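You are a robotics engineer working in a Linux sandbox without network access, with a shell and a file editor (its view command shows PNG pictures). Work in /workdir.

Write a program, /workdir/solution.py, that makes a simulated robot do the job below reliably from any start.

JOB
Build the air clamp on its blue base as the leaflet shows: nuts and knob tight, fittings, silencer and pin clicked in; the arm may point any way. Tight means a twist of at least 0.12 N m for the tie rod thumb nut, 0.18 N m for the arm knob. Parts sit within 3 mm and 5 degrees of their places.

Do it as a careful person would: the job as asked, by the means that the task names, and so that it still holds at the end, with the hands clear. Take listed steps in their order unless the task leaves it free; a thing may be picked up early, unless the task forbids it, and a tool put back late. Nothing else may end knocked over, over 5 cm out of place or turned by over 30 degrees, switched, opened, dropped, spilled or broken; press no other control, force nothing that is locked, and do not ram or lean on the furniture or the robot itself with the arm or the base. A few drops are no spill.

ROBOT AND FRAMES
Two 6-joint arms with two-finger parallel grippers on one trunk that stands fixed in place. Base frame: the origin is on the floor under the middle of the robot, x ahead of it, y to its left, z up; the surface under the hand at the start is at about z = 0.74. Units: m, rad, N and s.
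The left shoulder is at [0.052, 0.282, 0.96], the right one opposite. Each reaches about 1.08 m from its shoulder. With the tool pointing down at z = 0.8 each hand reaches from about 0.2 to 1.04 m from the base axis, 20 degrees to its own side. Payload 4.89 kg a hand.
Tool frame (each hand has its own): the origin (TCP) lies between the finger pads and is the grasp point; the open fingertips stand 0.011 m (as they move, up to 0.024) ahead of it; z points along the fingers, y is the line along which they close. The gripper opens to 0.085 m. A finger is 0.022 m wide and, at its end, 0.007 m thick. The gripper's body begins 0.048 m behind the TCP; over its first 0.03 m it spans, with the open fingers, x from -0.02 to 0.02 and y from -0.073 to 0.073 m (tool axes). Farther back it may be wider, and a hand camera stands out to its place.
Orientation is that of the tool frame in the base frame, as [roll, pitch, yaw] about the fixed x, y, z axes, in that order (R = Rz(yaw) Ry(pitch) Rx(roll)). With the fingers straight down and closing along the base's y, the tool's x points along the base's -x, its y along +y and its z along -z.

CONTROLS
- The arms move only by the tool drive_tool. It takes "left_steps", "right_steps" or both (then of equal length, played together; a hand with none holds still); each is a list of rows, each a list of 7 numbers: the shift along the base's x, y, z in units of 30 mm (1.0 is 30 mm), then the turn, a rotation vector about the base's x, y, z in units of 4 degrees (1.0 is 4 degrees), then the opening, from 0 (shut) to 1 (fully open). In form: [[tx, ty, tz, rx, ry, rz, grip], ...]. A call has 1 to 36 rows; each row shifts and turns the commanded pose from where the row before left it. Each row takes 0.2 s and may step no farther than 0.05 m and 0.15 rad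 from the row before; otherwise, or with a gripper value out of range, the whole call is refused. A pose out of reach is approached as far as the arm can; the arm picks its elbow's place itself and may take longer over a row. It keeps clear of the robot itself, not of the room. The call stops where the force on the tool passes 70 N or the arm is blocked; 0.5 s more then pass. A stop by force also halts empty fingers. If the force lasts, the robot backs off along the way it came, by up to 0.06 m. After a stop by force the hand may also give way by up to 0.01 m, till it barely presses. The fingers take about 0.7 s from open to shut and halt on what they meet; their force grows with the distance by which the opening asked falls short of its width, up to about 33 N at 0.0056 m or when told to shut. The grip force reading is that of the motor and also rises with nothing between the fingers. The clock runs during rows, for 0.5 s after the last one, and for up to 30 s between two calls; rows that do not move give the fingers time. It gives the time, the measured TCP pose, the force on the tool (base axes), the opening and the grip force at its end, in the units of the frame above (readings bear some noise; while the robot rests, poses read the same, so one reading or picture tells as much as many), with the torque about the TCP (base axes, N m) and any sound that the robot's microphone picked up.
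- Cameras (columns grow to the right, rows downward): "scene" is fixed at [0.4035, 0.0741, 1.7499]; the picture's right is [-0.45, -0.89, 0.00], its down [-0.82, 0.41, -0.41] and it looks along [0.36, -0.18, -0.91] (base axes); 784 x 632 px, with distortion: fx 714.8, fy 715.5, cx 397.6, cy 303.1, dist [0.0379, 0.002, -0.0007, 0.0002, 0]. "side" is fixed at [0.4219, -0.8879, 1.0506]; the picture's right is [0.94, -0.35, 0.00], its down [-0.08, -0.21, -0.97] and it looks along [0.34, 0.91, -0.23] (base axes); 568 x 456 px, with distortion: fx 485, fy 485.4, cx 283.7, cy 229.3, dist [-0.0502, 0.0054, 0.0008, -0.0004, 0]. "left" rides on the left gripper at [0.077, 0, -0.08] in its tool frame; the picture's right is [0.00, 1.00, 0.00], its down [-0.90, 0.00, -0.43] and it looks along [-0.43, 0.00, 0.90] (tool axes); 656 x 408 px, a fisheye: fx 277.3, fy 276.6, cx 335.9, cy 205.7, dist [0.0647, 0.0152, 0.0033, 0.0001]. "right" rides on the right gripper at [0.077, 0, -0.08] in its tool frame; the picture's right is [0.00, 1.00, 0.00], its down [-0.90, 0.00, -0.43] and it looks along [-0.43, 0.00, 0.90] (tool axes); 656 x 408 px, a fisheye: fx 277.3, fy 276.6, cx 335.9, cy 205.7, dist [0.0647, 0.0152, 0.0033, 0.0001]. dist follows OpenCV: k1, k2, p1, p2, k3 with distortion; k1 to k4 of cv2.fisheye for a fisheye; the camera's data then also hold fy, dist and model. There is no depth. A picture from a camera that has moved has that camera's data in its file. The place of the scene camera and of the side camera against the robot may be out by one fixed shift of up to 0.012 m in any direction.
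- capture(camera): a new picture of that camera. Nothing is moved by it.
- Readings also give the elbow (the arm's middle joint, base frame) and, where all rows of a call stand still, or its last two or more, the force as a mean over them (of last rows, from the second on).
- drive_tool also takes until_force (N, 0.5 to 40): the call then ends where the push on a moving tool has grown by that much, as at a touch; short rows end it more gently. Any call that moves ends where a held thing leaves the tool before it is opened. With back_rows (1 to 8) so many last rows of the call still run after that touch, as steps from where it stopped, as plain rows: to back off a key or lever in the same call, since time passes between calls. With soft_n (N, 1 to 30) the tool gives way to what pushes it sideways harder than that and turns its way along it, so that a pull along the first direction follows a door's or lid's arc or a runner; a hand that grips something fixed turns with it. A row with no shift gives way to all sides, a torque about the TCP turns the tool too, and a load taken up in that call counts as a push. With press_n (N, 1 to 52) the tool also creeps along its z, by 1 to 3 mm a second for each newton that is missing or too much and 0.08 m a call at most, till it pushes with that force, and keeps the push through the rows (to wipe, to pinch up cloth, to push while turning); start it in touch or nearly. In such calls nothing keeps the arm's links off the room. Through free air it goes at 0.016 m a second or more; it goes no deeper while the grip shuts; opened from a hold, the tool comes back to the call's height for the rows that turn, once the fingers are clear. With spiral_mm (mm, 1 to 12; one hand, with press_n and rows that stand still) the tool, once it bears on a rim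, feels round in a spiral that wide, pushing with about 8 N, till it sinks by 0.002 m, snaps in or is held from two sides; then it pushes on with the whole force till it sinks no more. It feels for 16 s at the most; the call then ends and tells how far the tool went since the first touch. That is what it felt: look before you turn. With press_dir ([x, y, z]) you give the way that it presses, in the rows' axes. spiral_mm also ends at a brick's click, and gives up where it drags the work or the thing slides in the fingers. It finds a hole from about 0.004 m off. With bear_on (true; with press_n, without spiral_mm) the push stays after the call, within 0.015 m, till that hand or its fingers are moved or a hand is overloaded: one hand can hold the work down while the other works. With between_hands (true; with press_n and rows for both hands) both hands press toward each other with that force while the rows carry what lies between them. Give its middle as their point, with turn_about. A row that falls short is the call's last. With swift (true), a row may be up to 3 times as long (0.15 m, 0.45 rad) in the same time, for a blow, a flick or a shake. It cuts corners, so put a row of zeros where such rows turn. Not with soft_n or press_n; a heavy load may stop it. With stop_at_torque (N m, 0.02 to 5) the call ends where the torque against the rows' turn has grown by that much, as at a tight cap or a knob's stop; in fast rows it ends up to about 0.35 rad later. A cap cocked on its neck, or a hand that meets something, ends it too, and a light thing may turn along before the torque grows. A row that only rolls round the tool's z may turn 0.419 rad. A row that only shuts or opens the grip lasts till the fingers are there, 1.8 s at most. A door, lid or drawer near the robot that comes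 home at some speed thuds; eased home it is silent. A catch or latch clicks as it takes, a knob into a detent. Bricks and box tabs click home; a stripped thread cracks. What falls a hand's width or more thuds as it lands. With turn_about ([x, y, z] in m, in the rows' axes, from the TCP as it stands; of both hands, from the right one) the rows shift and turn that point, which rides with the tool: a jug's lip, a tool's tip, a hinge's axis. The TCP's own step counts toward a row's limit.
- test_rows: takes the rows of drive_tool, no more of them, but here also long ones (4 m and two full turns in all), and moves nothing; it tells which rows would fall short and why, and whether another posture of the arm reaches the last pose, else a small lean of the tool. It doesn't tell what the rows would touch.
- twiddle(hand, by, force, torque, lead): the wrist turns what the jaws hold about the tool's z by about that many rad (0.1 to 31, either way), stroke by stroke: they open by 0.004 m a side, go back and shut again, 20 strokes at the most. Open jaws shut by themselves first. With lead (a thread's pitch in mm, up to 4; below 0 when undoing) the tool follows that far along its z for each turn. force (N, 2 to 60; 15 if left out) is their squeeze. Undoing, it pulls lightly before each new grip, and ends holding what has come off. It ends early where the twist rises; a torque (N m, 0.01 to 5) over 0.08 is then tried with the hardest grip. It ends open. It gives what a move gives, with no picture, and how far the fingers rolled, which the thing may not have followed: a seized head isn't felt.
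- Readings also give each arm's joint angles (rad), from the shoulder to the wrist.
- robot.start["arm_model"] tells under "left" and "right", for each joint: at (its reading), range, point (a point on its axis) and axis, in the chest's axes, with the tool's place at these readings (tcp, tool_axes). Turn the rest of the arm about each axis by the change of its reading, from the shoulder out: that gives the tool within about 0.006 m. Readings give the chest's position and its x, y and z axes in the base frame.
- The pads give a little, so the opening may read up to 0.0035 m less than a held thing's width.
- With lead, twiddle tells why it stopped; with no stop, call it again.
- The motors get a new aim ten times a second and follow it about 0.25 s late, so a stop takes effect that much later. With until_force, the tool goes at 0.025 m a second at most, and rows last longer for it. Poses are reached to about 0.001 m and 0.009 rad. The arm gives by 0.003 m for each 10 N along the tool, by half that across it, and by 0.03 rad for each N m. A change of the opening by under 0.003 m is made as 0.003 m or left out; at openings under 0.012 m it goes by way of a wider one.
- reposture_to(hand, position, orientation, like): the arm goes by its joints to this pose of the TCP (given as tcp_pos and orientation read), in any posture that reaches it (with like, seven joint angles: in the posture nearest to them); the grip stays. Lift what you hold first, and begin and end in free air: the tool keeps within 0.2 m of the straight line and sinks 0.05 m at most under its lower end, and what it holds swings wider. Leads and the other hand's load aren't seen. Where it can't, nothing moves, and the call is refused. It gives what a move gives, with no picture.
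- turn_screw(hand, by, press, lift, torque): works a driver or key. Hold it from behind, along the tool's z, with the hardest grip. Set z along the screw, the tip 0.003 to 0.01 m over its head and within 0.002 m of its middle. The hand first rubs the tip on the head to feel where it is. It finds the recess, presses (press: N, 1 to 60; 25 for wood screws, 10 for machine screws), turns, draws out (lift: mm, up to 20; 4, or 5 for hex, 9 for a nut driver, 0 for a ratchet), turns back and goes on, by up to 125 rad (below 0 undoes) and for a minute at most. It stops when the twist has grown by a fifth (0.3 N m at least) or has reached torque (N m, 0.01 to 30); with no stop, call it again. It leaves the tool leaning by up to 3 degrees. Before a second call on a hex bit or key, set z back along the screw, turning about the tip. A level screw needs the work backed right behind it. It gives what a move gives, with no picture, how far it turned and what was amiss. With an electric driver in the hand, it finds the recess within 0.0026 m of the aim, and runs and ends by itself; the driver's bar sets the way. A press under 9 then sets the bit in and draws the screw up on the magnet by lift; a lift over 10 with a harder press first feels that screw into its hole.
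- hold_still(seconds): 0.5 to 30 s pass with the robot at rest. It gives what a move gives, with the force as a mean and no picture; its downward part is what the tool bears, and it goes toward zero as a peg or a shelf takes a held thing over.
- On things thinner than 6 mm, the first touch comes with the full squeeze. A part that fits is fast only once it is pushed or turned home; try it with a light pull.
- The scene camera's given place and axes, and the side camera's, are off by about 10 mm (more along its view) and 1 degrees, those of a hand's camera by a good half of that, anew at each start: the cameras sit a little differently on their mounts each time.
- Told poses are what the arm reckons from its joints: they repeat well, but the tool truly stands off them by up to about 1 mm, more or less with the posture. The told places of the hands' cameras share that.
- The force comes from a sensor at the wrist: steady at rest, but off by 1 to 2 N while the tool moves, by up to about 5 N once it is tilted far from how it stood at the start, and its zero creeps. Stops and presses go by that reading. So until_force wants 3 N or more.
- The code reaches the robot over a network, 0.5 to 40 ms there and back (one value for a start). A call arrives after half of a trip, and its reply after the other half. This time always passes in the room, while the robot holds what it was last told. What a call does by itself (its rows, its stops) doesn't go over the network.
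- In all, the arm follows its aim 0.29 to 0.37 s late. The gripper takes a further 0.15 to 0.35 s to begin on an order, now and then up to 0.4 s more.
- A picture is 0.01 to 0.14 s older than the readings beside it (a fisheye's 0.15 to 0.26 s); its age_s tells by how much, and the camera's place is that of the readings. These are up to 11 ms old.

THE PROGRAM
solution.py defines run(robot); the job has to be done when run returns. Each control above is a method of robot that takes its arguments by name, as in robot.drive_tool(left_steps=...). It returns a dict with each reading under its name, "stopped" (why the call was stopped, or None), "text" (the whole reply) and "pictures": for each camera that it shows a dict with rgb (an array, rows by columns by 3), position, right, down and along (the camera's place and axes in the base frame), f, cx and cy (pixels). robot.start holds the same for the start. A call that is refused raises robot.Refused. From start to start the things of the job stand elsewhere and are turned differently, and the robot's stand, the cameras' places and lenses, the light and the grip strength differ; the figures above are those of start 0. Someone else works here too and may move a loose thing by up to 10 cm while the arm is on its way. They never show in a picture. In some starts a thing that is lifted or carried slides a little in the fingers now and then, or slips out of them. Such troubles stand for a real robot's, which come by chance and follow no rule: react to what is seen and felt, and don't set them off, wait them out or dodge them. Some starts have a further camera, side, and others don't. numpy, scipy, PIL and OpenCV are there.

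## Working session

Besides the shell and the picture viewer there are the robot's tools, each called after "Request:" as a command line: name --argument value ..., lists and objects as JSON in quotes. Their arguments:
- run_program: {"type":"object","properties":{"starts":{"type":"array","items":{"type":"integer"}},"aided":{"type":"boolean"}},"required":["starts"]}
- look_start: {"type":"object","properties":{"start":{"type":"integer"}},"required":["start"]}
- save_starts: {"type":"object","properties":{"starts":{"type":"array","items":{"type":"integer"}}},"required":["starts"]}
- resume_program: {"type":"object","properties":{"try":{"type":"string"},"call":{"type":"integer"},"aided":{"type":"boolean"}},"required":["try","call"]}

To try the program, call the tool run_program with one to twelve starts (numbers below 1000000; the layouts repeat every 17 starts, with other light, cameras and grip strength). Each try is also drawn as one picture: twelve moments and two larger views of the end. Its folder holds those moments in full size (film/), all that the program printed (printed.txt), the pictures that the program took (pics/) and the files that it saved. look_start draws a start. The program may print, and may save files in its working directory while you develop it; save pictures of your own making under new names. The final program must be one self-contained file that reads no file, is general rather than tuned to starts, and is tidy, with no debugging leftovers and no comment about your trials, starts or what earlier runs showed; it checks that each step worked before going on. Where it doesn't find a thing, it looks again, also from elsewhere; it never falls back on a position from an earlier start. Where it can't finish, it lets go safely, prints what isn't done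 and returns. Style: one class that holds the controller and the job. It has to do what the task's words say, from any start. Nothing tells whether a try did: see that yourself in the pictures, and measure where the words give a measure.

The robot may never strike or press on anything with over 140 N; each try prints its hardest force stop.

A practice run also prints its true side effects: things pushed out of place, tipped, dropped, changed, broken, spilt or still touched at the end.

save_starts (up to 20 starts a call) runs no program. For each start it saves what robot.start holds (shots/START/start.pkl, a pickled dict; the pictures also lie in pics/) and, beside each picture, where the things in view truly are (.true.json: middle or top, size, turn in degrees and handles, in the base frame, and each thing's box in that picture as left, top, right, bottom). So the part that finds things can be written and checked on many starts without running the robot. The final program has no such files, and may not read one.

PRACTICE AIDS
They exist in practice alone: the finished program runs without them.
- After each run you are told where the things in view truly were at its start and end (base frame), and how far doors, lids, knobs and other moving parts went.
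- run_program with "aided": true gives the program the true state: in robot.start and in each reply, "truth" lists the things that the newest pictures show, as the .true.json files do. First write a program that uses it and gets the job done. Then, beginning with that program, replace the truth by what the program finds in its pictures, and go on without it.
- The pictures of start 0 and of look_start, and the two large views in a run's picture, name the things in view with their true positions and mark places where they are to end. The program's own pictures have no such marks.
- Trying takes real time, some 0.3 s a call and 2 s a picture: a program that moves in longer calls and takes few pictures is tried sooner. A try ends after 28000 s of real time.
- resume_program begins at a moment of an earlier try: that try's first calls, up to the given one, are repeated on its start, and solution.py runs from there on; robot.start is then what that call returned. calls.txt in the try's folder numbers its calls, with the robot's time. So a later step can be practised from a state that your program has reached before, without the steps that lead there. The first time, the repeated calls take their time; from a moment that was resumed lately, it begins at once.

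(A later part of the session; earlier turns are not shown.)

```bash
cd /workdir; ls; wc -l src/parts/*.py src/*.py; ls runs | tail -20
```

```text
ba.pkl
cal_all.pkl
cal_l0.pkl
cal_r0.pkl
devbase.py
devfull.py
dims.pkl
dv.py
ed.py
efit.py
kin.py
lg.sh
lib.py
mk.py
mon.sh
mont.py
pics
rect.py
runs
shots
solution.py
src
start0
t1.py
t2.py
t3.py
t4.py
t5.py
t6.py
t7.py
t8.py
u1.py
u2.py
u3.py
u4.py
u5.py
u6.py
u7.py
u8.py
u9.py
v
w1.py
  394 src/parts/a_model.py
  134 src/parts/b_init.py
  162 src/parts/c_vision.py
  112 src/parts/d_find.py
  107 src/parts/e_plan.py
  405 src/parts/f_job.py
   68 src/collect.py
   99 src/dev_tail.py
 1481 total
027_start0
028_start1
028_start10
028_start14
028_start2
028_start3
028_start4
028_start5
028_start6
029_start0
030_start0
031_start0
032_start1
032_start2
032_start3
032_start4
032_start5
032_start6
032_start7
032_start8
```

```bash
cd /workdir; cat src/parts/a_model.py src/parts/b_init.py
```

```text
"""Builds the air clamp on its blue base with two arms.

The parts are found in the hand cameras' pictures by fitting solid models to edges and colours. Each
part is gripped, carried and lowered under force guard, and checked in its place before the next one.
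Lengths are in m, except in the models' definitions (mm). A hand's pose is [x, y, z, yaw, tilt]: the
fingers lean by tilt degrees from straight down toward the heading yaw, and close on a level line.
"""
import itertools
from types import SimpleNamespace

import cv2
import numpy as np
from scipy.ndimage import gaussian_filter1d
from scipy.optimize import least_squares
from scipy.spatial.distance import cdist
from scipy.spatial.transform import Rotation

MM = 0.001
TABLE = 0.74
UP = np.array([0.0, 0.0, 1.0])
SIDE = {'left': 1, 'right': -1}
FULL_OPENING = 0.085
MOST_STRETCH = 0.807
MOST_ROLL = 168
GIVE = 0.0003
CAMERA_PLACE = np.array([0.077, 0.0, -0.0795])
CAMERA_AXES = Rotation.from_euler('xyz', [-25.5, 0, 90], degrees=True).as_matrix()

# Colours as logarithms against the table's: (red - green, blue - green, brightness) and their spreads.
COLOURS = {
    'blue': ((-0.55, 0.47, -0.65), (0.25, 0.16, 0.55)),
    'azure': ((-0.25, 0.28, -0.5), (0.15, 0.13, 0.5)),
    'green': ((-0.5, -0.38, -0.33), (0.17, 0.14, 0.45)),
    'yellow': ((0.16, -1.1, -0.2), (0.12, 0.38, 0.45)),
    'red': ((0.7, -0.07, -0.7), (0.3, 0.11, 0.6)),
    'brass': ((0.135, -0.44, -0.55), (0.09, 0.18, 0.55)),
    'orange': ((0.33, -0.45, -0.35), (0.11, 0.18, 0.45)),
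    'black': ((0.01, -0.01, -1.15), (0.09, 0.09, 0.42)),
    'hole': ((0.0, 0.0, -1.6), (0.2, 0.2, 0.9)),
    'white': ((0.03, -0.03, 0.35), (0.07, 0.07, 0.2)),
    'grey': ((-0.01, -0.04, -0.25), (0.06, 0.07, 0.45)),
}


def block(colour, z0, z1, half_x, half_y, at=(0, 0), bore=0, holes=(), squares=()):
    """An upright box with a central bore and further holes (x, y, half width)."""
    return SimpleNamespace(colour=colour, z0=z0, z1=z1, half=(half_x, half_y), radii=None, at=at,
                           bore=bore, holes=holes, squares=squares)


def disc(colour, z0, z1, radius, at=(0, 0), bore=0, top_radius=None):
    """An upright cylinder or cone with a central bore."""
    return SimpleNamespace(colour=colour, z0=z0, z1=z1, half=(radius, radius), at=at, bore=bore,
                           radii=(radius, top_radius or radius), holes=(), squares=())


def spread(low, high, step, most=99):
    """The middles of equal pieces of about this step between low and high."""
    count = int(np.clip(round((high - low) / step), 1, most))
    return low + (np.arange(count) + 0.5) * (high - low) / count


def circle(x, y, z, radius, step=2.5):
    """Points and tangents along a level circle."""
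    angle = spread(0, 2 * np.pi, min(step / radius, 0.7), 36)
    cos, sin = np.cos(angle), np.sin(angle)
    return np.c_[x + radius * cos, y + radius * sin, z + 0 * cos, -sin, cos, 0 * cos]


def line(start, end, step=3.0, most=20):
    """Points and tangents along a straight line."""
    start, way = np.array(start, float), np.subtract(end, start)
    length = np.linalg.norm(way)
    along = spread(0, length, step, most)[:, None] / length
    return np.hstack([start + along * way, np.tile(way / length, (len(along), 1))])


def corners(x, y, half_x, half_y):
    return [(x + i * half_x, y + j * half_y) for i, j in ((-1, -1), (1, -1), (1, 1), (-1, 1))]


def rectangle(x, y, z, half_x, half_y):
    ends = corners(x, y, half_x, half_y)
    return np.vstack([line((*a, z), (*b, z)) for a, b in zip(ends, ends[1:] + ends[:1])])


def solid_edges(solid):
    (x, y), levels = solid.at, (solid.z0, solid.z1)
    if solid.radii:
        edges = [circle(x, y, z, radius) for z, radius in zip(levels, solid.radii)]
    else:
        edges = [rectangle(x, y, z, *solid.half) for z in levels]
        edges += [line((*at, solid.z0), (*at, solid.z1)) for at in corners(x, y, *solid.half)]
    for z in levels:
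        edges += [circle(u, v, z, radius) for u, v, radius in [*solid.holes, (x, y, solid.bore)] if radius]
        edges += [rectangle(u, v, z, half, half) for u, v, half in solid.squares]
    return np.vstack(edges)


def solid_skin(solid, step):
    """Points spread over a solid's faces, clear of its edges and holes."""
    (x, y), (half_x, half_y) = solid.at, solid.half
    heights = spread(solid.z0, solid.z1, step)
    if solid.radii:
        widths = np.interp(heights, (solid.z0, solid.z1), solid.radii)
        sides = np.vstack([circle(x, y, z, radius, step) for z, radius in zip(heights, widths)])
        ends = np.vstack([circle(x, y, z, radius, step) for z, outer in zip((solid.z0, solid.z1), solid.radii)
                          for radius in spread(solid.bore, outer, step)])
        return np.vstack([sides, ends])[:, :3]
    xs, ys = x + spread(-half_x, half_x, step), y + spread(-half_y, half_y, step)
    ends = np.array(list(itertools.product(xs, ys, (solid.z0, solid.z1))))
    for u, v, radius in [*solid.holes, *solid.squares, (x, y, solid.bore)]:
        ends = ends[np.hypot(ends[:, 0] - u, ends[:, 1] - v) > 1.15 * radius]
    return np.vstack([ends, list(itertools.product((x - half_x, x + half_x), ys, heights)),
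                      list(itertools.product(xs, (y - half_y, y + half_y), heights))])


def solid_table(solids):
    """One row per solid: middle, half sizes, outer radius and bore radius."""
    return MM * np.array([[*s.at, (s.z0 + s.z1) / 2, *s.half, (s.z1 - s.z0) / 2,
                           s.half[0] if s.radii else 1e3, s.bore] for s in solids])


def model(*solids, period=0, step=4.0):
    """A thing's shape about the middle of its foot. It looks the same after a turn by period degrees."""
    edges = np.vstack([solid_edges(solid) for solid in solids if solid.colour != 'mirror']) * ([MM] * 3 + [1] * 3)
    skins = [MM * solid_skin(solid, step) for solid in solids]
    skin = np.vstack(skins)
    colours = np.concatenate([[solid.colour] * len(points) for solid, points in zip(solids, skins)])
    cloud = np.vstack([skin] + [MM * solid_edges(solid)[:, :3] for solid in solids])
    return SimpleNamespace(solids=solids, table=solid_table(solids), edges=edges, skin=skin, colours=colours,
                           cloud=cloud, period=period, height=cloud[:, 2].max(),
                           radius=np.hypot(cloud[:, 0], cloud[:, 1]).max())


TIE_RODS = corners(0, 0, 19, 36)
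PORTS = [(-51, 0), (-51, 34), (-51, -34)]
ROD_HOLES = [(x, y, 3.25) for x, y in TIE_RODS]
MODELS = {
    'base': model(block('mirror', 0, 10, 59, 64, at=(-15, 0)),
                  block('blue', 10, 25.8, 45.5, 46, at=(-18.7, 0), holes=[(x, y, 4.1) for x, y in PORTS]),
                  disc('steel', 26, 32, 6.2), *[disc('mirror', 26, 111, 3, at=at) for at in TIE_RODS], period=360),
    'gasket': model(block('green', 0, 3, 27, 45.9, bore=20.2, holes=ROD_HOLES), period=180),
    'barrel': model(block('grey', 0, 50, 27, 45.9, bore=19.8, holes=ROD_HOLES), period=180),
    'head': model(block('blue', 0, 17.8, 26.9, 45.9, bore=10.2, holes=ROD_HOLES), period=180),
    'buffer ring': model(disc('yellow', 0, 7.7, 13.8, bore=7.35)),
    'piston ring': model(disc('red', 0, 7.7, 17.9, bore=7.45)),
    'wiper': model(disc('black', 0, 7.4, 11.9, bore=7.3)),
    'bush': model(disc('brass', 0, 17, 9.8, bore=7.3), disc('brass', 17, 23.7, 14, bore=7.3)),
    'piston rod': model(disc('brass', 0, 13.7, 19.3), disc('steel', 14, 94, 6.9),
                        disc('mirror', 94, 106.5, 5.5), disc('steel', 106.5, 119, 3.9)),
    'nut': model(disc('grey', 0, 21.8, 7.75, bore=3.05)),
    'knob': model(disc('black', 0, 5.7, 8.6, bore=4.1), disc('black', 5.7, 17.7, 13.3, bore=4.1)),
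    'arm': model(block('red', 0, 13.8, 42.8, 10.85, holes=[(32, 0, 4.15)], squares=[(-29, 0, 4.65)]), period=360),
    'pin': model(disc('mirror', 0, 25, 4), disc('white', 25, 41, 8)),
    'fitting': model(disc('mirror', 0, 9, 3.9), disc('mirror', 9, 25, 7.5), disc('azure', 25, 30, 6.6, bore=2.6)),
    'silencer': model(disc('mirror', 0, 9, 3.9), disc('orange', 9, 35, 7, top_radius=4.5)),
    'gasket rack': model(block('black', 0, 4, 78, 34), *[block('black', 4, 13.5, 78, 4, at=(0, y)) for y in (-30, 30)],
                         period=180, step=6),
    'fitting rack': model(block('black', 0, 30, 78, 14), block('mirror', 0, 7, 98, 10), period=180, step=6),
    'leaflet': model(block('white', -2, 0, 148, 210, at=(148, 0)), block('mirror', -120, -2, 148, 220, at=(148, 0)),
                     period=360, step=14),
}

# What gives a thing away from above: a colour at a height, between two radii (mm).
SIGNS = {
    'base': ('blue', 26, 0, 55), 'leaflet': ('white', 60, 0, 60), 'gasket': ('green', 3, 20, 40),
    'head': ('blue', 18, 10, 40), 'arm': ('red', 14, 14, 44), 'buffer ring': ('yellow', 8, 7, 14),
    'piston ring': ('red', 8, 7, 18), 'silencer': ('orange', 28, 0, 6), 'fitting': ('azure', 30, 0, 7),
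    'piston rod': ('brass', 14, 7, 19), 'bush': ('brass', 24, 7, 14), 'barrel': ('hole', 50, 0, 19),
    'knob': ('black', 18, 0, 13), 'wiper': ('black', 7, 0, 12), 'pin': ('white', 41, 0, 8),
    'nut': ('hole', 22, 0, 3),
}
ROUGHLY_MODELLED = ('piston rod', 'knob', 'fitting', 'silencer', 'pin', 'gasket rack', 'fitting rack', 'leaflet')
LEAFLET_LEAN = 57
RACK_TOP = TABLE + 14 * MM
RACK_HOLES = TABLE + 21 * MM
WORK_AREA = np.array([[0.5, -0.68], [1.16, 0.62]])
STAGING_AREA = np.array([[0.66, -0.4], [0.8, 0.34]])

# The loose parts in the order in which they are looked for, with the level that they stand at.
FEET = {'gasket': RACK_TOP, 'silencer': RACK_HOLES, 'fitting': RACK_HOLES, **dict.fromkeys(
    ('head', 'arm', 'buffer ring', 'piston ring', 'piston rod', 'bush', 'barrel', 'knob', 'wiper', 'pin', 'nut'), TABLE)}

# Views of a spot: the hand's yaw against its arm's bearing, its tilt, and the camera's height over the spot.
RING = ((-150, -25, 0.235), (-95, -5, 0.215), (-50, 15, 0.195), (0, 25, 0.175), (0, 0, 0.215), (50, 15, 0.195),
        (95, -5, 0.215), (150, -25, 0.235))
GLANCES = ((0, 0, 0.2), (60, 5, 0.2), (-60, 5, 0.2))


def grip(width, low, top, yaw=0, aside=0):
    """Where the fingers take a part: its width there, the heights of the fingertips and of the face's top,
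    the hand's yaw against the part, and the offset of the fingers' middle along their closing line."""
    return SimpleNamespace(width=width * MM, low=low * MM, top=top * MM, yaw=yaw, aside=aside * MM)


GRIPS = {
    'buffer ring': [grip(27.8, 1.2, 8)], 'piston ring': [grip(35.8, 1.2, 8)], 'wiper': [grip(23.8, 1.2, 7.5)],
    'gasket': [grip(54, -5, 3, 90)], 'head': [grip(54, 2, 18, 90)],
    'barrel': [grip(54, 24, 50, 90), grip(29.4, 32, 50, 0, 31.2), grip(29.4, 32, 50, 0, -31.2)],
    'piston rod': [grip(14, 68, 94)], 'bush': [grip(28, 17.2, 24)], 'nut': [grip(15.7, 11, 22)],
    'knob': [grip(26.6, 6.5, 18)], 'arm': [grip(21.8, 2, 14), grip(21.8, 2, 14, 180)],
    'pin': [grip(16, 27, 41)], 'fitting': [grip(15, 12, 25)], 'silencer': [grip(13, 12, 25)],
}
SQUARE_GRIP = grip(8.8, 96, 106.5)
SPARE_OPENING = 0.013
TILTS = (0, 3, 5, 7, 10, 14, 18, 22, 26, 30, 34, 38, 42, 46, -5, -10, -16, -22, -28, -34, -40, -46)


def step(kind, seat, top, gate, at=(0, 0), fall=0, finish=None):
    """One part's way in, as heights of its foot over the table (mm): where it rests, where it first meets
    what guides it and where the guide is tightest; and how far it may slide down by itself."""
    return SimpleNamespace(kind=kind, at=MM * np.r_[at, seat], top=(top - seat) * MM, gate=(gate - seat) * MM,
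                           fall=fall * MM, finish=finish)


STEPS = [
    step('buffer ring', 26, 32, 32, fall=2), step('gasket', 26, 111, 111, fall=50),
    step('barrel', 29, 111, 111, fall=20), step('piston rod', 34, 111, 79, fall=5),
    step('piston ring', 48, 154, 128, fall=48), step('buffer ring', 56, 154, 128, fall=40),
    step('gasket', 79, 154, 111, fall=20), step('head', 82, 154, 111, fall=10),
    step('bush', 84, 154, 128, fall=10), step('wiper', 108, 154, 128, fall=8),
    *[step('nut', 106, 111, 111, at=at, finish='screw') for at in TIE_RODS],
    step('arm', 128, 154, 141, fall=3), step('knob', 149, 154, 154, finish='screw'),
    step('silencer', 18, 26, 26, at=PORTS[0], finish='click'),
    *[step('fitting', 18, 26, 26, at=at, finish='click') for at in PORTS[1:]],
    step('pin', 118, 142, 142, finish='click'),
]


def turn(degrees, axis=UP):
    return cv2.Rodrigues(np.radians(degrees) * np.asarray(axis, float))[0]


def wrap(degrees, period=360):
    return (degrees + period / 2) % period - period / 2


def thing(kind, place, axes=np.eye(3), state='loose'):
    return SimpleNamespace(kind=kind, model=MODELS[kind], place=np.array(place, float), axes=np.array(axes),
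                           state=state)


def heading(item):
    return np.degrees(np.arctan2(item.axes[1, 0], item.axes[0, 0]))


def fingertip(opening):
    """How far the fingertips stand ahead of the TCP."""
    return 0.024 - 0.05715 * (1 - np.sqrt(1 - (opening / 0.1143 - 0.1) ** 2))


def gripper_table(opening, shorter=0):
    """The hand as solids in its tool frame: body, wrist, camera, its bracket, links and, last, the fingers."""
    half, tip = opening / MM / 2, fingertip(opening) / MM
    solids = [block('black', -78, -38, 22, 73), disc('black', -200, -78, 42),
              block('black', -120, -70, 25, 25, at=(90, 0)), block('black', -130, -80, 63, 20, at=(3, 0))]
    solids += [block('black', -48, tip - 36, 19.5, 14, at=(0, side * (half + 18))) for side in (-1, 1)]
    solids += [block('black', tip - 38, tip - shorter / MM, 11, 3.75, at=(0, side * (half + 3.75))) for side in (-1, 1)]
    return solid_table(solids)


def distance(table, points):
    """The signed distance of each point from the nearest of some solids, in their frame."""
    offset = np.abs(points[:, None] - table[:, :3])
    radial = np.hypot(offset[..., 0], offset[..., 1])
    beyond = offset - table[:, 3:6]
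    beyond[..., 0] = np.maximum(beyond[..., 0], np.where(table[:, 7] > 0, table[:, 7] - radial, -1))
    outside = np.linalg.norm(np.maximum(beyond, 0), axis=2) + np.minimum(beyond.max(2), 0)
    return np.maximum(outside, radial - table[:, 6]).min(1)


def hidden(table, points, eye, grow):
    """Which points some solids, grown by a margin, hide from the eye; all in the solids' frame."""
    start, ray = points[:, None] - table[:, :3], (eye - points + 1e-9)[:, None]
    near, far = (-table[:, 3:6] - grow - start) / ray, (table[:, 3:6] + grow - start) / ray
    level = (ray[..., :2] ** 2).sum(2)
    middle = -(start * ray)[..., :2].sum(2) / level
    miss = ((start + middle[..., None] * ray)[..., :2] ** 2).sum(2)
    outer = np.sqrt(np.maximum((table[:, 6] + grow) ** 2 - miss, 0) / level)
    inner = np.sqrt(np.maximum(np.maximum(table[:, 7] - grow, 0) ** 2 * (table[:, 7] > 0) - miss, 0) / level)
    enter = np.maximum(np.minimum(near, far).max(2), np.maximum(middle - outer, 0))
    leave = np.minimum(np.maximum(near, far).min(2), np.minimum(middle + outer, 1))
    return ((leave > enter) & ((enter < middle - inner) | (leave > middle + inner))).any(1)


def outline(item, eye):
    """Points and tangents of a thing's edges and of its round solids' rims as seen from the eye."""
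    local = (eye - item.place) @ item.axes / MM
    edges = [item.model.edges]
    for solid in item.model.solids:
        x, y = local[:2] - solid.at
        if solid.radii and solid.colour != 'mirror' and np.hypot(x, y) > 2 * solid.radii[0]:
            for side in (-1, 1):
                angle = np.arctan2(y, x) + side * np.arccos(solid.radii[0] / np.hypot(x, y))
                ends = [(solid.at[0] + radius * np.cos(angle), solid.at[1] + radius * np.sin(angle), z)
                        for radius, z in zip(solid.radii, (solid.z0, solid.z1))]
                edges.append(line(*ends, most=12) * ([MM] * 3 + [1] * 3))
    edges = np.vstack(edges)
    return edges[:, :3] @ item.axes.T + item.place, edges[:, 3:] @ item.axes.T


def tool_axes(pose):
    (cos_y, cos_t), (sin_y, sin_t) = np.cos(np.radians(pose[3:5])), np.sin(np.radians(pose[3:5]))
    return np.array([[-cos_y * cos_t, -sin_y, cos_y * sin_t], [-sin_y * cos_t, cos_y, sin_y * sin_t],
                     [-sin_t, 0, -cos_t]])


def posture(hand, pose):
    """The arm at a pose: its stretch from the shoulder, its bearing, its last joint's angle, and its links."""
    side, (_, closing, fingers) = SIDE[hand], tool_axes(pose).T
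    shoulder, wrist = np.array([0.06, 0.42 * side, 0.96]), pose[:3] - 0.242 * fingers
    x, y = (wrist - shoulder)[:2]
    bearing = np.arctan2(y, x) + side * np.arcsin(0.1333 / max(np.hypot(x, y), 0.14))
    ahead, across = np.array([[np.cos(bearing), np.sin(bearing), 0], [-np.sin(bearing), np.cos(bearing), 0]])
    link = ahead * -fingers[2] + UP * (fingers @ ahead)
    link /= np.linalg.norm(link)
    knuckle = wrist - 0.0997 * link
    forearm = knuckle + side * 0.1333 * across
    stretch = np.linalg.norm(forearm - shoulder)
    out, part = (forearm - shoulder) / stretch, (0.425 ** 2 - 0.392 ** 2 + stretch ** 2) / (2 * stretch)
    elbow = shoulder + part * out + np.sqrt(max(0.425 ** 2 - part ** 2, 0)) * (UP * (out @ ahead) - ahead * out[2])
    turned = pose[3] - np.degrees(bearing)
    roll = np.degrees(np.arctan2(-link @ closing, -link @ tool_axes(pose)[:, 0]))
    return SimpleNamespace(stretch=stretch, ahead=ahead, bearing=np.degrees(bearing), roll=turned + wrap(roll - turned),
                           joints=np.array([elbow, forearm, knuckle, wrist]))


def within_reach(hand, pose):
    arm = posture(hand, pose)
    return 0.3 < arm.stretch <= MOST_STRETCH + MM and abs(arm.roll) < MOST_ROLL


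def drawn_in(hand, pose):
    """The pose, drawn toward the shoulder as far as the arm's length demands."""
    pose = np.array(pose, float)
    for _ in range(8):
        arm = posture(hand, pose)
        if arm.stretch <= MOST_STRETCH + MM:
            break
        pose[:3] -= arm.ahead * (arm.stretch - MOST_STRETCH)
    return pose


def unwound(hand, pose):
    """The pose with the one of its equal yaws that the last joint reaches."""
    pose = np.array(pose, float)
    pose[3] -= 360 * round(posture(hand, pose).roll / 360)
    return pose


def grip_pose(hold, place, yaw, tilt):
    """The hand's pose for a grip on an upright part. The more it tilts, the nearer to the part's axis
    its lowest corner goes, so that the pads still bear on a flat part."""
    pose = np.r_[place, yaw, tilt]
    axes, lean, sign = tool_axes(pose), np.radians(abs(tilt)), 1 if tilt >= 0 else -1
    back = np.clip(0.17 * (hold.top - hold.low) / max(np.tan(lean), 1e-6), 2 * MM, 11 * MM * np.cos(lean))
    corner = place + hold.low * UP - sign * back * turn(yaw)[:, 0] + hold.aside * axes[:, 1]
    corner[2] = max(corner[2], TABLE + 0.7 * MM)
    pose[:3] = corner - sign * 11 * MM * axes[:, 0] - fingertip(hold.width) * axes[:, 2]
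    return pose


def between(start, end, step, angle, eased=False):
    """Poses from after start up to end, no more than a step and an angle apart."""
    way = end - start
    count = max(np.linalg.norm(way[:3]) / step, np.linalg.norm(way[3:]) / angle)
    shares = np.linspace(0, 1, int(np.ceil(count * (1.5 if eased else 1))) + 1)[1:]
    return list(start + np.outer(shares ** 2 * (3 - 2 * shares) if eased else shares, way))


def points_of(item):
    return item.model.cloud @ item.axes.T + item.place


def raised(pose, rise):
    return pose + np.array([0, 0, rise, 0, 0])


def colour_match(tones, colour, shaded=False):
    """How well table-relative tones fit a colour, from 0 to 1. In deep shade it is darker and paler."""
    middle, width = np.float32(COLOURS[colour])
    if shaded:
        middle, width = middle * (0.8, 0.8, 1) - (0, 0, 0.8), width * (1, 1.3, 2)
    return np.exp(-0.5 * (((tones - middle) / width) ** 2).sum(-1))


def sample(image, pixels):
    """The image's values at the nearest pixels."""
    columns = np.clip(np.rint(pixels[..., 0]).astype(np.intp), 0, image.shape[1] - 1)
    rows = np.clip(np.rint(pixels[..., 1]).astype(np.intp), 0, image.shape[0] - 1)
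    return image.reshape(-1, *image.shape[2:]).take(rows * image.shape[1] + columns, axis=0)


class ClampBuilder:
    """The controller of both arms and the job. A step that fails raises RuntimeError with its reason."""

    def __init__(self, robot):
        self.robot = robot
        self.readings = robot.start
        self.asked = {hand: FULL_OPENING for hand in SIDE}
        self.errors = {hand: np.zeros((3, 3)) for hand in SIDE}
        self.grey = {hand: np.full(3, 128.0) for hand in SIDE}
        self.things = []
        self.lost = []
        self.base = None
        self.held = None
        self.placed = None
        self.at_work = None
        self.done = 0
        self.aims = {hand: SimpleNamespace(place=self.tool(hand)[0], axes=self.tool(hand)[1], landings=1)
                     for hand in SIDE}

    # ---------------------------------------------------------------- moving

    def tool(self, hand):
        """The tool's measured place and axes."""
        return (self.readings[hand + '_tcp_pos'] + self.errors[hand][2],
                Rotation.from_euler('xyz', self.readings[hand + '_orientation']).as_matrix())

    def pose(self, hand):
        (place, axes), joints = self.tool(hand), self.readings[hand + '_joint angles']
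        about = SIDE[hand] * np.degrees(joints[6] - joints[0])
        yaw = about + wrap(np.degrees(np.arctan2(-axes[0, 1], axes[1, 1])) - about)
        return np.r_[place, yaw, np.degrees(np.arctan2(-axes[2, 0], -axes[2, 2]))]

    def opening(self, hand):
        return self.readings[hand + '_opening']

    def drive(self, hand, poses, rest=0, **options):
        """Takes a hand through poses, a row each, then rests some rows. Tells whether it ran to the end."""
        aim, rows = self.aims[hand], []
        for pose in poses:
            shift = pose[:3] - self.errors[hand][2] - aim.place
            twist = Rotation.from_matrix(tool_axes(pose) @ aim.axes.T).as_rotvec(degrees=True)
            count = 1 + int(max(np.linalg.norm(shift) / 0.049, np.linalg.norm(twist) / 8.4))
            rows += [np.r_[shift / 0.03, twist / 4] / count] * count
            aim.place, aim.axes = aim.place + shift, tool_axes(pose)
        rows = [[float(value) for value in (*row, self.asked[hand] / FULL_OPENING)] for row in rows + [[0] * 6] * rest]
        for first in range(0, len(rows), 36):
            self.readings = self.robot.drive_tool(**{hand + '_steps': rows[first:first + 36]}, **options)
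            if self.readings['stopped']:
                break
        if self.readings['stopped'] or 'press_n' in options:
            self.reckon_aim(hand)
        elif poses:
            self.reckon_aim(hand, aim.landings)
        self.track_held()
        return not self.readings['stopped']

    def reckon_aim(self, hand, landings=0):
        """Rows count from the commanded pose, which is not told. The arm lands scattered round it, so it is
        reckoned as a running mean over the landings, begun anew after a stop or a push."""
        aim, (place, axes) = self.aims[hand], self.tool(hand)
        shift, twist = place - self.errors[hand][2] - aim.place, Rotation.from_matrix(axes @ aim.axes.T).as_rotvec()
        self.note('aim', landings, shift * 1000, twist * 57.3)
        aim.landings = min(landings + 1, 5) if np.linalg.norm(shift) < 2 * MM and np.linalg.norm(twist) < 0.02 else 1
        aim.place, aim.axes = aim.place + shift / aim.landings, cv2.Rodrigues(twist / aim.landings)[0] @ aim.axes

    def track_held(self):
        """Keeps the held part's pose up to date, and notices when it has left the fingers."""
        if self.held:
            item, (place, axes) = self.held.item, self.tool(self.held.hand)
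            item.place, item.axes = place + axes @ self.held.offset, axes @ self.held.axes
            if self.opening(self.held.hand) < self.held.width - 3 * MM or 'left the tool' in self.readings['text']:
                self.held = None
                self.lose(item)
                raise RuntimeError(f'the {item.kind} slipped out of the fingers')

    def set_fingers(self, hand, opening):
        self.asked[hand] = min(opening, FULL_OPENING)
        self.drive(hand, [], rest=2)

    def feel(self, hand, goal, force):
        """Moves slowly toward the goal, but stops at a touch. Tells whether it got there."""
        return self.drive(hand, between(self.pose(hand), goal, 4.5 * MM, 2), until_force=force)

    def press(self, hand, force, **options):
        """Pushes straight down with a force, then eases off. Tells whether a snap was heard."""
        free = self.readings[hand + '_ft_force'][2]
        self.drive(hand, [], rest=8, press_n=force, press_dir=[0, 0, -1], **options)
        snapped, push = 'snap' in self.readings.get('heard', ''), self.readings[hand + '_ft_force'][2] - free
        self.note('press', force, options, push, self.readings.get('heard'), self.readings['stopped'], self.readings['text'].split('stops so far')[0][-150:])
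        self.aims[hand].place[2] -= max(push, 0) * GIVE
        self.drive(hand, [self.pose(hand)], rest=1)
        return snapped

    def travel(self, hand, goal, opening=None):
        """Takes a hand through free air to the goal. The other arm goes to its side first."""
        if self.at_work not in (hand, None):
            self.park(self.at_work)
        self.at_work = hand
        self.follow(hand, self.route(hand, goal, opening), opening)

    def follow(self, hand, stations, opening=None):
        pace, poses = 0.03 if self.held else 0.042, []
        for start, end in zip(stations, stations[1:]):
            poses += [drawn_in(hand, pose) for pose in between(start, end, pace, 7, eased=True)]
        self.asked[hand] = self.asked[hand] if opening is None else min(opening, FULL_OPENING)
        for way in (poses, stations[-1:]):
            if not self.drive(hand, way, rest=2):
                break
            if np.linalg.norm((self.pose(hand) - stations[-1])[:3]) < 3 * MM:
                return
        raise RuntimeError(f'the {hand} hand was held up on its way')

    def park(self, hand):
        self.follow(hand, self.route(hand, np.array([0.5, 0.58 * SIDE[hand], 1.0, 0, 0])))
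        if self.at_work == hand:
            self.at_work = None

    def clear_above(self, hand, pose, *openings):
        """The first pose from this one upward that is in reach and well clear of all things."""
        cloud, pose = self.obstacles(), drawn_in(hand, pose)
        while pose[2] < 1.1 and min(self.clearance(hand, pose, width, cloud) for width in openings) < 0.012:
            pose = drawn_in(hand, raised(pose, 0.01))
        return pose

    def withdraw(self, hand):
        """Lifts an open hand straight out from between the things."""
        start = self.pose(hand)
        top = self.clear_above(hand, raised(start, 0.03), 0, self.opening(hand), FULL_OPENING)
        self.follow(hand, [start, np.r_[start[:2], top[2:]], top] if within_reach(hand, np.r_[start[:2], top[2:]])
                    else [start, drawn_in(hand, raised(start, 0.02)), top])

    def look(self, hand):
        return self.make_view(hand, self.robot.capture(camera=hand)['pictures'][hand], self.readings)
```

```bash
cd /workdir; cat src/parts/c_vision.py src/parts/d_find.py
```

```text
    # ---------------------------------------------------------------- pictures

    def make_view(self, hand, picture, readings):
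        """Prepares a picture: the camera's told place, colours against the table's, and edge directions."""
        tool = Rotation.from_euler('xyz', readings[hand + '_orientation']).as_matrix()
        tcp = np.array(readings[hand + '_tcp_pos'])
        told = np.array([picture['right'], picture['down'], picture['along']]).T
        view = SimpleNamespace(
            hand=hand, lens=picture, tool=tool, tcp=tcp, gripper=gripper_table(readings[hand + '_opening']),
            told_axes=Rotation.from_matrix([told, tool @ CAMERA_AXES]).mean().as_matrix(),
            told_eye=(np.array(picture['position']) + tcp + tool @ CAMERA_PLACE) / 2)
        smooth = cv2.GaussianBlur(picture['rgb'].astype(np.float32), (0, 0), 0.9)
        rows, columns = np.indices(smooth.shape[:2])
        view.usable = np.hypot((columns - picture['cx']) / picture['f'], (rows - picture['cy']) / picture['fy']) < 1.15
        view.usable[:4] = view.usable[-4:] = view.usable[:, :4] = view.usable[:, -4:] = False
        table = np.array(list(itertools.product(spread(0.6, 1.0, 0.015), spread(-0.55, 0.55, 0.015), [TABLE])))
        table = table[self.visible(view, table, ())]
        grey = np.median(sample(smooth, self.project(view, table)), axis=0) if len(table) > 30 else self.grey[hand]
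        self.grey[hand] = view.grey = grey
        logs = np.log((smooth / grey + 0.06) / 1.06)
        view.tones = np.dstack([logs[..., 0] - logs[..., 1], logs[..., 2] - logs[..., 1], logs.mean(2)]).astype(np.float16)
        slope = (cv2.Sobel(logs, -1, 1, 0) + 1j * cv2.Sobel(logs, -1, 0, 1)) / 8
        doubled = (slope ** 2).mean(2) / ((abs(slope) ** 2).mean(2) + 0.025 ** 2)
        view.edges = np.dstack([doubled.real, doubled.imag]).astype(np.float16)
        return view

    def camera(self, view):
        """The camera's place and axes, with the errors of its mount and of its arm taken out."""
        shift, twist, arm_error = self.errors[view.hand]
        return view.told_eye + view.told_axes @ shift + arm_error, view.told_axes @ cv2.Rodrigues(twist)[0]

    def project(self, view, points):
        eye, axes = self.camera(view)
        local, lens = (points - eye) @ axes, view.lens
        off_axis = np.hypot(local[..., 0], local[..., 1]) + 1e-12
        angle = np.arctan2(off_axis, local[..., 2])
        scale = angle * np.polyval([*lens['dist'][::-1], 1], angle * angle) / off_axis
        return local[..., :2] * scale[..., None] * (lens['f'], lens['fy']) + (lens['cx'], lens['cy'])

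    def visible(self, view, points, things, own=None):
        """Which points lie in the picture, hidden neither by the fingers nor by these things."""
        eye = self.camera(view)[0]
        seen = sample(view.usable, self.project(view, points))
        seen[seen] = ~hidden(np.delete(view.gripper, 2, 0), (points[seen] - view.tcp) @ view.tool,
                             (eye - view.tcp) @ view.tool, 2.5 * MM)
        if own is not None:
            seen[seen] = ~hidden(own.model.table, (points[seen] - own.place) @ own.axes,
                                 (eye - own.place) @ own.axes, -0.3 * MM)
        if not seen.any():
            return seen
        rays = points[seen] - eye
        rays /= np.linalg.norm(rays, axis=1, keepdims=True)
        for other in things:
            toward = other.place + other.axes[:, 2] * other.model.height / 2 - eye
            size = np.hypot(other.model.radius, other.model.height / 2)
            if other is not own and seen.any() and toward @ toward - max((rays @ toward).max(), 0) ** 2 < size ** 2:
                seen[seen] = ~hidden(other.model.table, (points[seen] - other.place) @ other.axes,
                                     (eye - other.place) @ other.axes, 0.7 * MM)
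        return seen

    def seen_edges(self, view, item):
        """A thing's visible edge points, with their pixels and the edges' normals in the picture."""
        points, tangents = outline(item, self.camera(view)[0])
        seen = self.visible(view, points, self.things, item)
        points, tangents = points[seen], tangents[seen]
        pixels = self.project(view, points)
        along = self.project(view, points + 1e-4 * tangents) - pixels
        normals = np.c_[along[:, 1], -along[:, 0]] / (np.linalg.norm(along, axis=1, keepdims=True) + 1e-12)
        return points, pixels, normals

    def pixel_slopes(self, view, points):
        """How far the points' pixels move for a shift along each axis: points by axes by 2."""
        return (self.project(view, points[:, None] + 1e-5 * np.eye(3)) - self.project(view, points)[:, None]) / 1e-5

    # ---------------------------------------------------------------- fitting models to pictures

    def scores(self, item, views, shifts=np.zeros((1, 3))):
        """How well edges and colours bear out the thing after each shift, and how many points tell."""
        edge_sum, colour_sum, edge_count, colour_count = 0.0, 0.0, 0, 0
        coloured = np.flatnonzero(np.isin(item.model.colours, list(COLOURS)))
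        coloured = coloured[np.linspace(0, len(coloured) - 1, min(len(coloured), 150)).astype(int)]
        skin, colours = item.model.skin[coloured] @ item.axes.T + item.place, item.model.colours[coloured]
        for view in views:
            points, pixels, normals = self.seen_edges(view, item)
            moved = pixels[:, None] + shifts @ self.pixel_slopes(view, points)
            doubled = np.c_[normals[:, 0] ** 2 - normals[:, 1] ** 2, 2 * normals[:, 0] * normals[:, 1]]
            edge_sum += np.einsum('nj,nkj->k', doubled, sample(view.edges, moved))
            edge_count += len(points)
            seen = self.visible(view, skin, self.things, item)
            for colour in set(colours[seen]):
                points = skin[seen & (colours == colour)]
                moved = self.project(view, points)[:, None] + shifts @ self.pixel_slopes(view, points)
                colour_sum += colour_match(sample(view.tones, moved), colour, item.state == 'inside').sum(0)
            colour_count += seen.sum()
        return edge_sum / max(edge_count, 1), colour_sum / max(colour_count, 1) + 0 * edge_sum, edge_count

    def search(self, item, views, reach, step, angles=(0,), rises=(0,)):
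        """Moves the thing to the best of the level shifts within reach, the rises and the turns by these angles."""
        line_up = np.arange(-round(reach / step), round(reach / step) + 1) * step
        shifts = np.array(list(itertools.product(line_up, line_up, rises)))
        axes, results = item.axes, []
        for angle in angles:
            item.axes = turn(angle) @ axes
            edge, colour, _ = self.scores(item, views, shifts)
            total = edge + colour
            results.append((total.max(), angle, total.argmax()))
        best, angle, index = max(results)
        item.place, item.axes = item.place + shifts[index], turn(angle) @ axes
        return best

    @staticmethod
    def edge_offsets(view, pixels, normals, reach):
        """The offset along each normal to the edge in the picture, and whether there is one."""
        steps = np.arange(-reach - 2, reach + 2.01, 0.25)
        profile = 0
        for aside in (-0.7, 0, 0.7):
            grid = (pixels + aside * normals[:, ::-1] * (1, -1))[:, None] + normals[:, None] * steps[:, None]
            profile = profile + cv2.remap(view.lens['rgb'], grid.astype(np.float32), None, cv2.INTER_CUBIC) / 3
        slope = 4 * np.linalg.norm(gaussian_filter1d(profile * 128 / view.grey, 2.0, axis=1, order=1), axis=2)
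        before, here, after = slope[:, 7:-9], slope[:, 8:-8], slope[:, 9:-7]
        rank = np.sqrt(here) * ((here >= before) & (here > after)) * np.exp(-0.5 * (steps[8:-8] / reach) ** 2)
        at = np.arange(len(pixels)), rank.argmax(1)
        between = 0.5 * (before[at] - after[at]) / np.minimum(before[at] - 2 * here[at] + after[at], -1e-6)
        return steps[8:-8][at[1]] + 0.25 * between.clip(-1, 1), (rank[at] > 0) & (here[at] > 5)

    def refine(self, items, views, freedom=(5, 5, 0, 0, 0, 5), reaches=(3, 2, 1.5, 1.5), calibrate=False):
        """Fits the things' poses to the edges; freedom is how far they may shift (mm) and turn (degrees).

        With calibrate, the errors of the cameras' mounts and of the arms are fitted too.
        """
        freedom = np.maximum(freedom, 1e-4) * np.repeat([MM, np.pi / 180], 3)
        leeway = np.repeat([0.01, 0.02, 0.0003], 3) * (1 if calibrate else 1e-6)
        prior = np.r_[leeway, leeway, np.tile(freedom, len(items))] ** -2
        total = np.zeros(len(prior))
        for reach in reaches:
            slopes, offsets = [np.zeros((0, len(prior)))], [np.zeros(0)]
            for view, (index, item) in itertools.product(views, enumerate(items)):
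                if np.linalg.norm(item.place - view.told_eye) > 0.5:
                    continue
                points, pixels, normals = self.seen_edges(view, item)
                if len(points) < 6:
                    continue
                offset, found = self.edge_offsets(view, pixels, normals, reach)
                points, (eye, axes) = points[found], self.camera(view)
                pull = np.einsum('nij,nj->ni', self.pixel_slopes(view, points), normals[found])
                rows, first = np.zeros((len(points), len(prior))), 9 * (view.hand == 'right')
                rows[:, first:first + 9] = -np.c_[pull @ axes, np.cross(points - eye, pull) @ axes, pull]
                rows[:, 18 + 6 * index:24 + 6 * index] = np.c_[pull, np.cross(points - item.place, pull)]
                slopes.append(rows)
                offsets.append(offset[found])
            slopes, offsets, step = np.vstack(slopes), np.concatenate(offsets), np.zeros(len(prior))
            for scale in (1, 0.5, 0.3, 0.3):
                weighted = slopes.T / (1 + ((offsets - slopes @ step) / (scale * reach)) ** 2)
                step = np.linalg.solve(weighted @ slopes + np.diag(prior), weighted @ offsets - prior * total)
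            total += step
            for item, change in zip(items, step[18:].reshape(-1, 6)):
                item.place, item.axes = item.place + change[:3], cv2.Rodrigues(change[3:])[0] @ item.axes
            if calibrate:
                for hand, change in zip(SIDE, step[:18].reshape(2, 3, 3)):
                    self.errors[hand] += change


    def calibrate(self, base, views):
        """Fits both cameras' mounts and the base's pose to views from all round the base."""
        def in_camera(view, point):
            eye, axes = self.camera(view)
            return (point - eye) @ axes

        def misses(unknown):
            self.errors['left'][:2], self.errors['right'][:2] = unknown[:12].reshape(2, 2, 3)
            seen = np.array([in_camera(view, np.r_[unknown[12:], TABLE]) for view in views]) - marks
            return np.r_[np.ravel(seen * (1, 1, 0.4)) / MM, unknown[:12] / 0.01]

        for reach, step in ((0.018, 0.002), (0.004, 0.001)):
            marks = []
            for view in views:
                self.things = [thing('base', base.place, base.axes)]
                self.search(self.things[0], [view], reach, step, rises=np.linspace(-reach, reach, 9))
                marks.append(in_camera(view, self.things[0].place))
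            first = np.r_[self.errors['left'][:2].ravel(), self.errors['right'][:2].ravel(), base.place[:2]]
            best = least_squares(misses, first, loss='cauchy', x_scale=MM).x
            misses(best)
            base.place[:2] = best[12:]
        self.things = [base]
        self.search(base, views, 0.001, 0.001, np.arange(-6, 7, 1.5))
        self.refine([base], views, reaches=(4, 4, 3, 2, 1.5), calibrate=True)

    # ---------------------------------------------------------------- finding things

    def nearest_views(self, item, views, count):
        """The views that show most of a thing from closest by."""
        points = item.model.skin[::1 + len(item.model.skin) // 30] @ item.axes.T + item.place
        views = sorted(views, key=lambda view: np.linalg.norm(points.mean(0) - view.told_eye))[:3 * count]
        worth = [self.visible(view, points, ()).mean() / np.linalg.norm(points.mean(0) - view.told_eye) ** 2
                 for view in views]
        return [views[index] for index in np.argsort(worth)[::-1][:count] if worth[index] > 0]

    def seeds(self, sign, foot, views, area, count):
        """The places where a map of the table, made from the views at the sign's height, shows it best."""
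        colour, height, inner, outer = sign
        cell = 2 * MM
        xs, ys = (np.arange(low, high, 5 * cell) for low, high in area.T)
        coarse = np.stack(np.meshgrid(xs, ys, [foot + height * MM], indexing='ij'), -1).reshape(-1, 3)
        total, weights = 0, 1e-9
        for view in views:
            rays = self.camera(view)[0] - coarse
            length = np.linalg.norm(rays, axis=1)
            weight = (np.maximum(rays[:, 2], 0) / length) ** 6 / length ** 4
            close = length < 0.6
            weight[close] *= self.visible(view, coarse[close], ())
            layers = np.c_[self.project(view, coarse), weight * close].reshape(len(xs), len(ys), 3)
            layers = cv2.resize(layers.astype(np.float32), None, fx=5, fy=5)
            total += colour_match(sample(view.tones, layers), colour) * layers[..., 2]
            weights += layers[..., 2]
        span = np.arange(-(outer + 6) // 2, (outer + 6) // 2 + 1) * 2.0
        radius = np.hypot(*np.meshgrid(span, span))
        inside = (radius >= inner) & (radius <= outer)
        around = ~inside & (radius <= outer + 6)
        fit = cv2.filter2D(total / (weights + 1), -1, inside / inside.sum() - around / around.sum())
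        peaks = np.argwhere((fit == cv2.dilate(fit, np.ones((outer // 2 + 5,) * 2))) & (fit > 0.04))
        peaks = peaks[np.argsort(-fit[tuple(peaks.T)])]
        places = np.c_[area[0] + (peaks - 2) * cell, np.full(len(peaks), foot)]
        free = (place for place in places if self.gap(place + np.outer((4, height), MM * UP), self.things) > 0)
        return list(itertools.islice(free, count))

    @staticmethod
    def gap(points, things):
        """The least distance of some points from some things, taken without their bores."""
        filled = np.r_[np.ones(7), 0]
        return min([distance(other.model.table * filled, (points - other.place) @ other.axes).min()
                    for other in things], default=1.0)

    def borne_out(self, item, views):
        """How well the views bear out a thing: under 1 is too little."""
        edge, colour, count = self.scores(item, views)
        return float(min(edge[0] / 0.45, colour[0] / 0.3) * (1 + edge[0] + colour[0]) / 1.75) if count >= 8 else 0.0

    def find(self, kind, views, count=1, foot=TABLE, area=WORK_AREA):
        """Finds up to count further things of a kind that stand at this level, and adds them to the things."""
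        rough, candidates = [], []
        for place in self.seeds(SIGNS[kind], foot, views, area, 100 if kind == 'nut' else 2 * count + 5):
            item = thing(kind, place)
            near = self.nearest_views(item, views, 5)
            if near and item.model.period:
                rough.append((self.search(item, near[:2], 0.009, 0.003, np.arange(0, item.model.period, 6)), item, near))
            elif near:
                rough.append((self.search(item, near[:3], 0.004, 0.001), item, near))
        for _, item, near in sorted(rough, key=lambda candidate: -candidate[0])[:3 * count + 4]:
            self.search(item, near, 0.004, 0.001, (-3, 0, 3) if item.model.period else (0,))
            self.refine([item], near, reaches=(2, 1.5))
            candidates.append((self.borne_out(item, near), item))
        found = []
        self.note('find', kind, sorted([round(c[0], 2) for c in candidates])[::-1])
        for worth, item in sorted(candidates, key=lambda candidate: -candidate[0]):
            body = item.model.skin @ item.axes.T + item.place
            if worth >= 1 and len(found) < count and self.gap(body[body[:, 2] > foot + 2 * MM], self.things) > -2 * MM:
                found.append(item)
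                self.things.append(item)
        return found

    def find_leaflet(self, views):
        """Finds the leaflet, which leans back from the robot and must not be touched."""
        candidates = []
        for place in self.seeds(SIGNS['leaflet'], TABLE, views, WORK_AREA, 2):
            leaflet = thing('leaflet', place - (0.06, 0, 0), turn(-LEAFLET_LEAN, (0, 1, 0)), 'fixed')
            near = self.nearest_views(leaflet, views, 8)
            for step in (0.012, 0.012, 0.012, 0.012, 0.006, 0.003, 0.002):
                self.search(leaflet, near, 4 * step, step, 400 * step * np.arange(-1, 2))
            self.refine([leaflet], near, reaches=(4, 3, 2))
            candidates.append((self.borne_out(leaflet, near), leaflet))
        worth, leaflet = max(candidates, key=lambda candidate: candidate[0], default=(0, None))
        self.note('leaflet', [c[0] for c in candidates], leaflet and leaflet.place)
        return [leaflet] if worth > 0.6 else []
```

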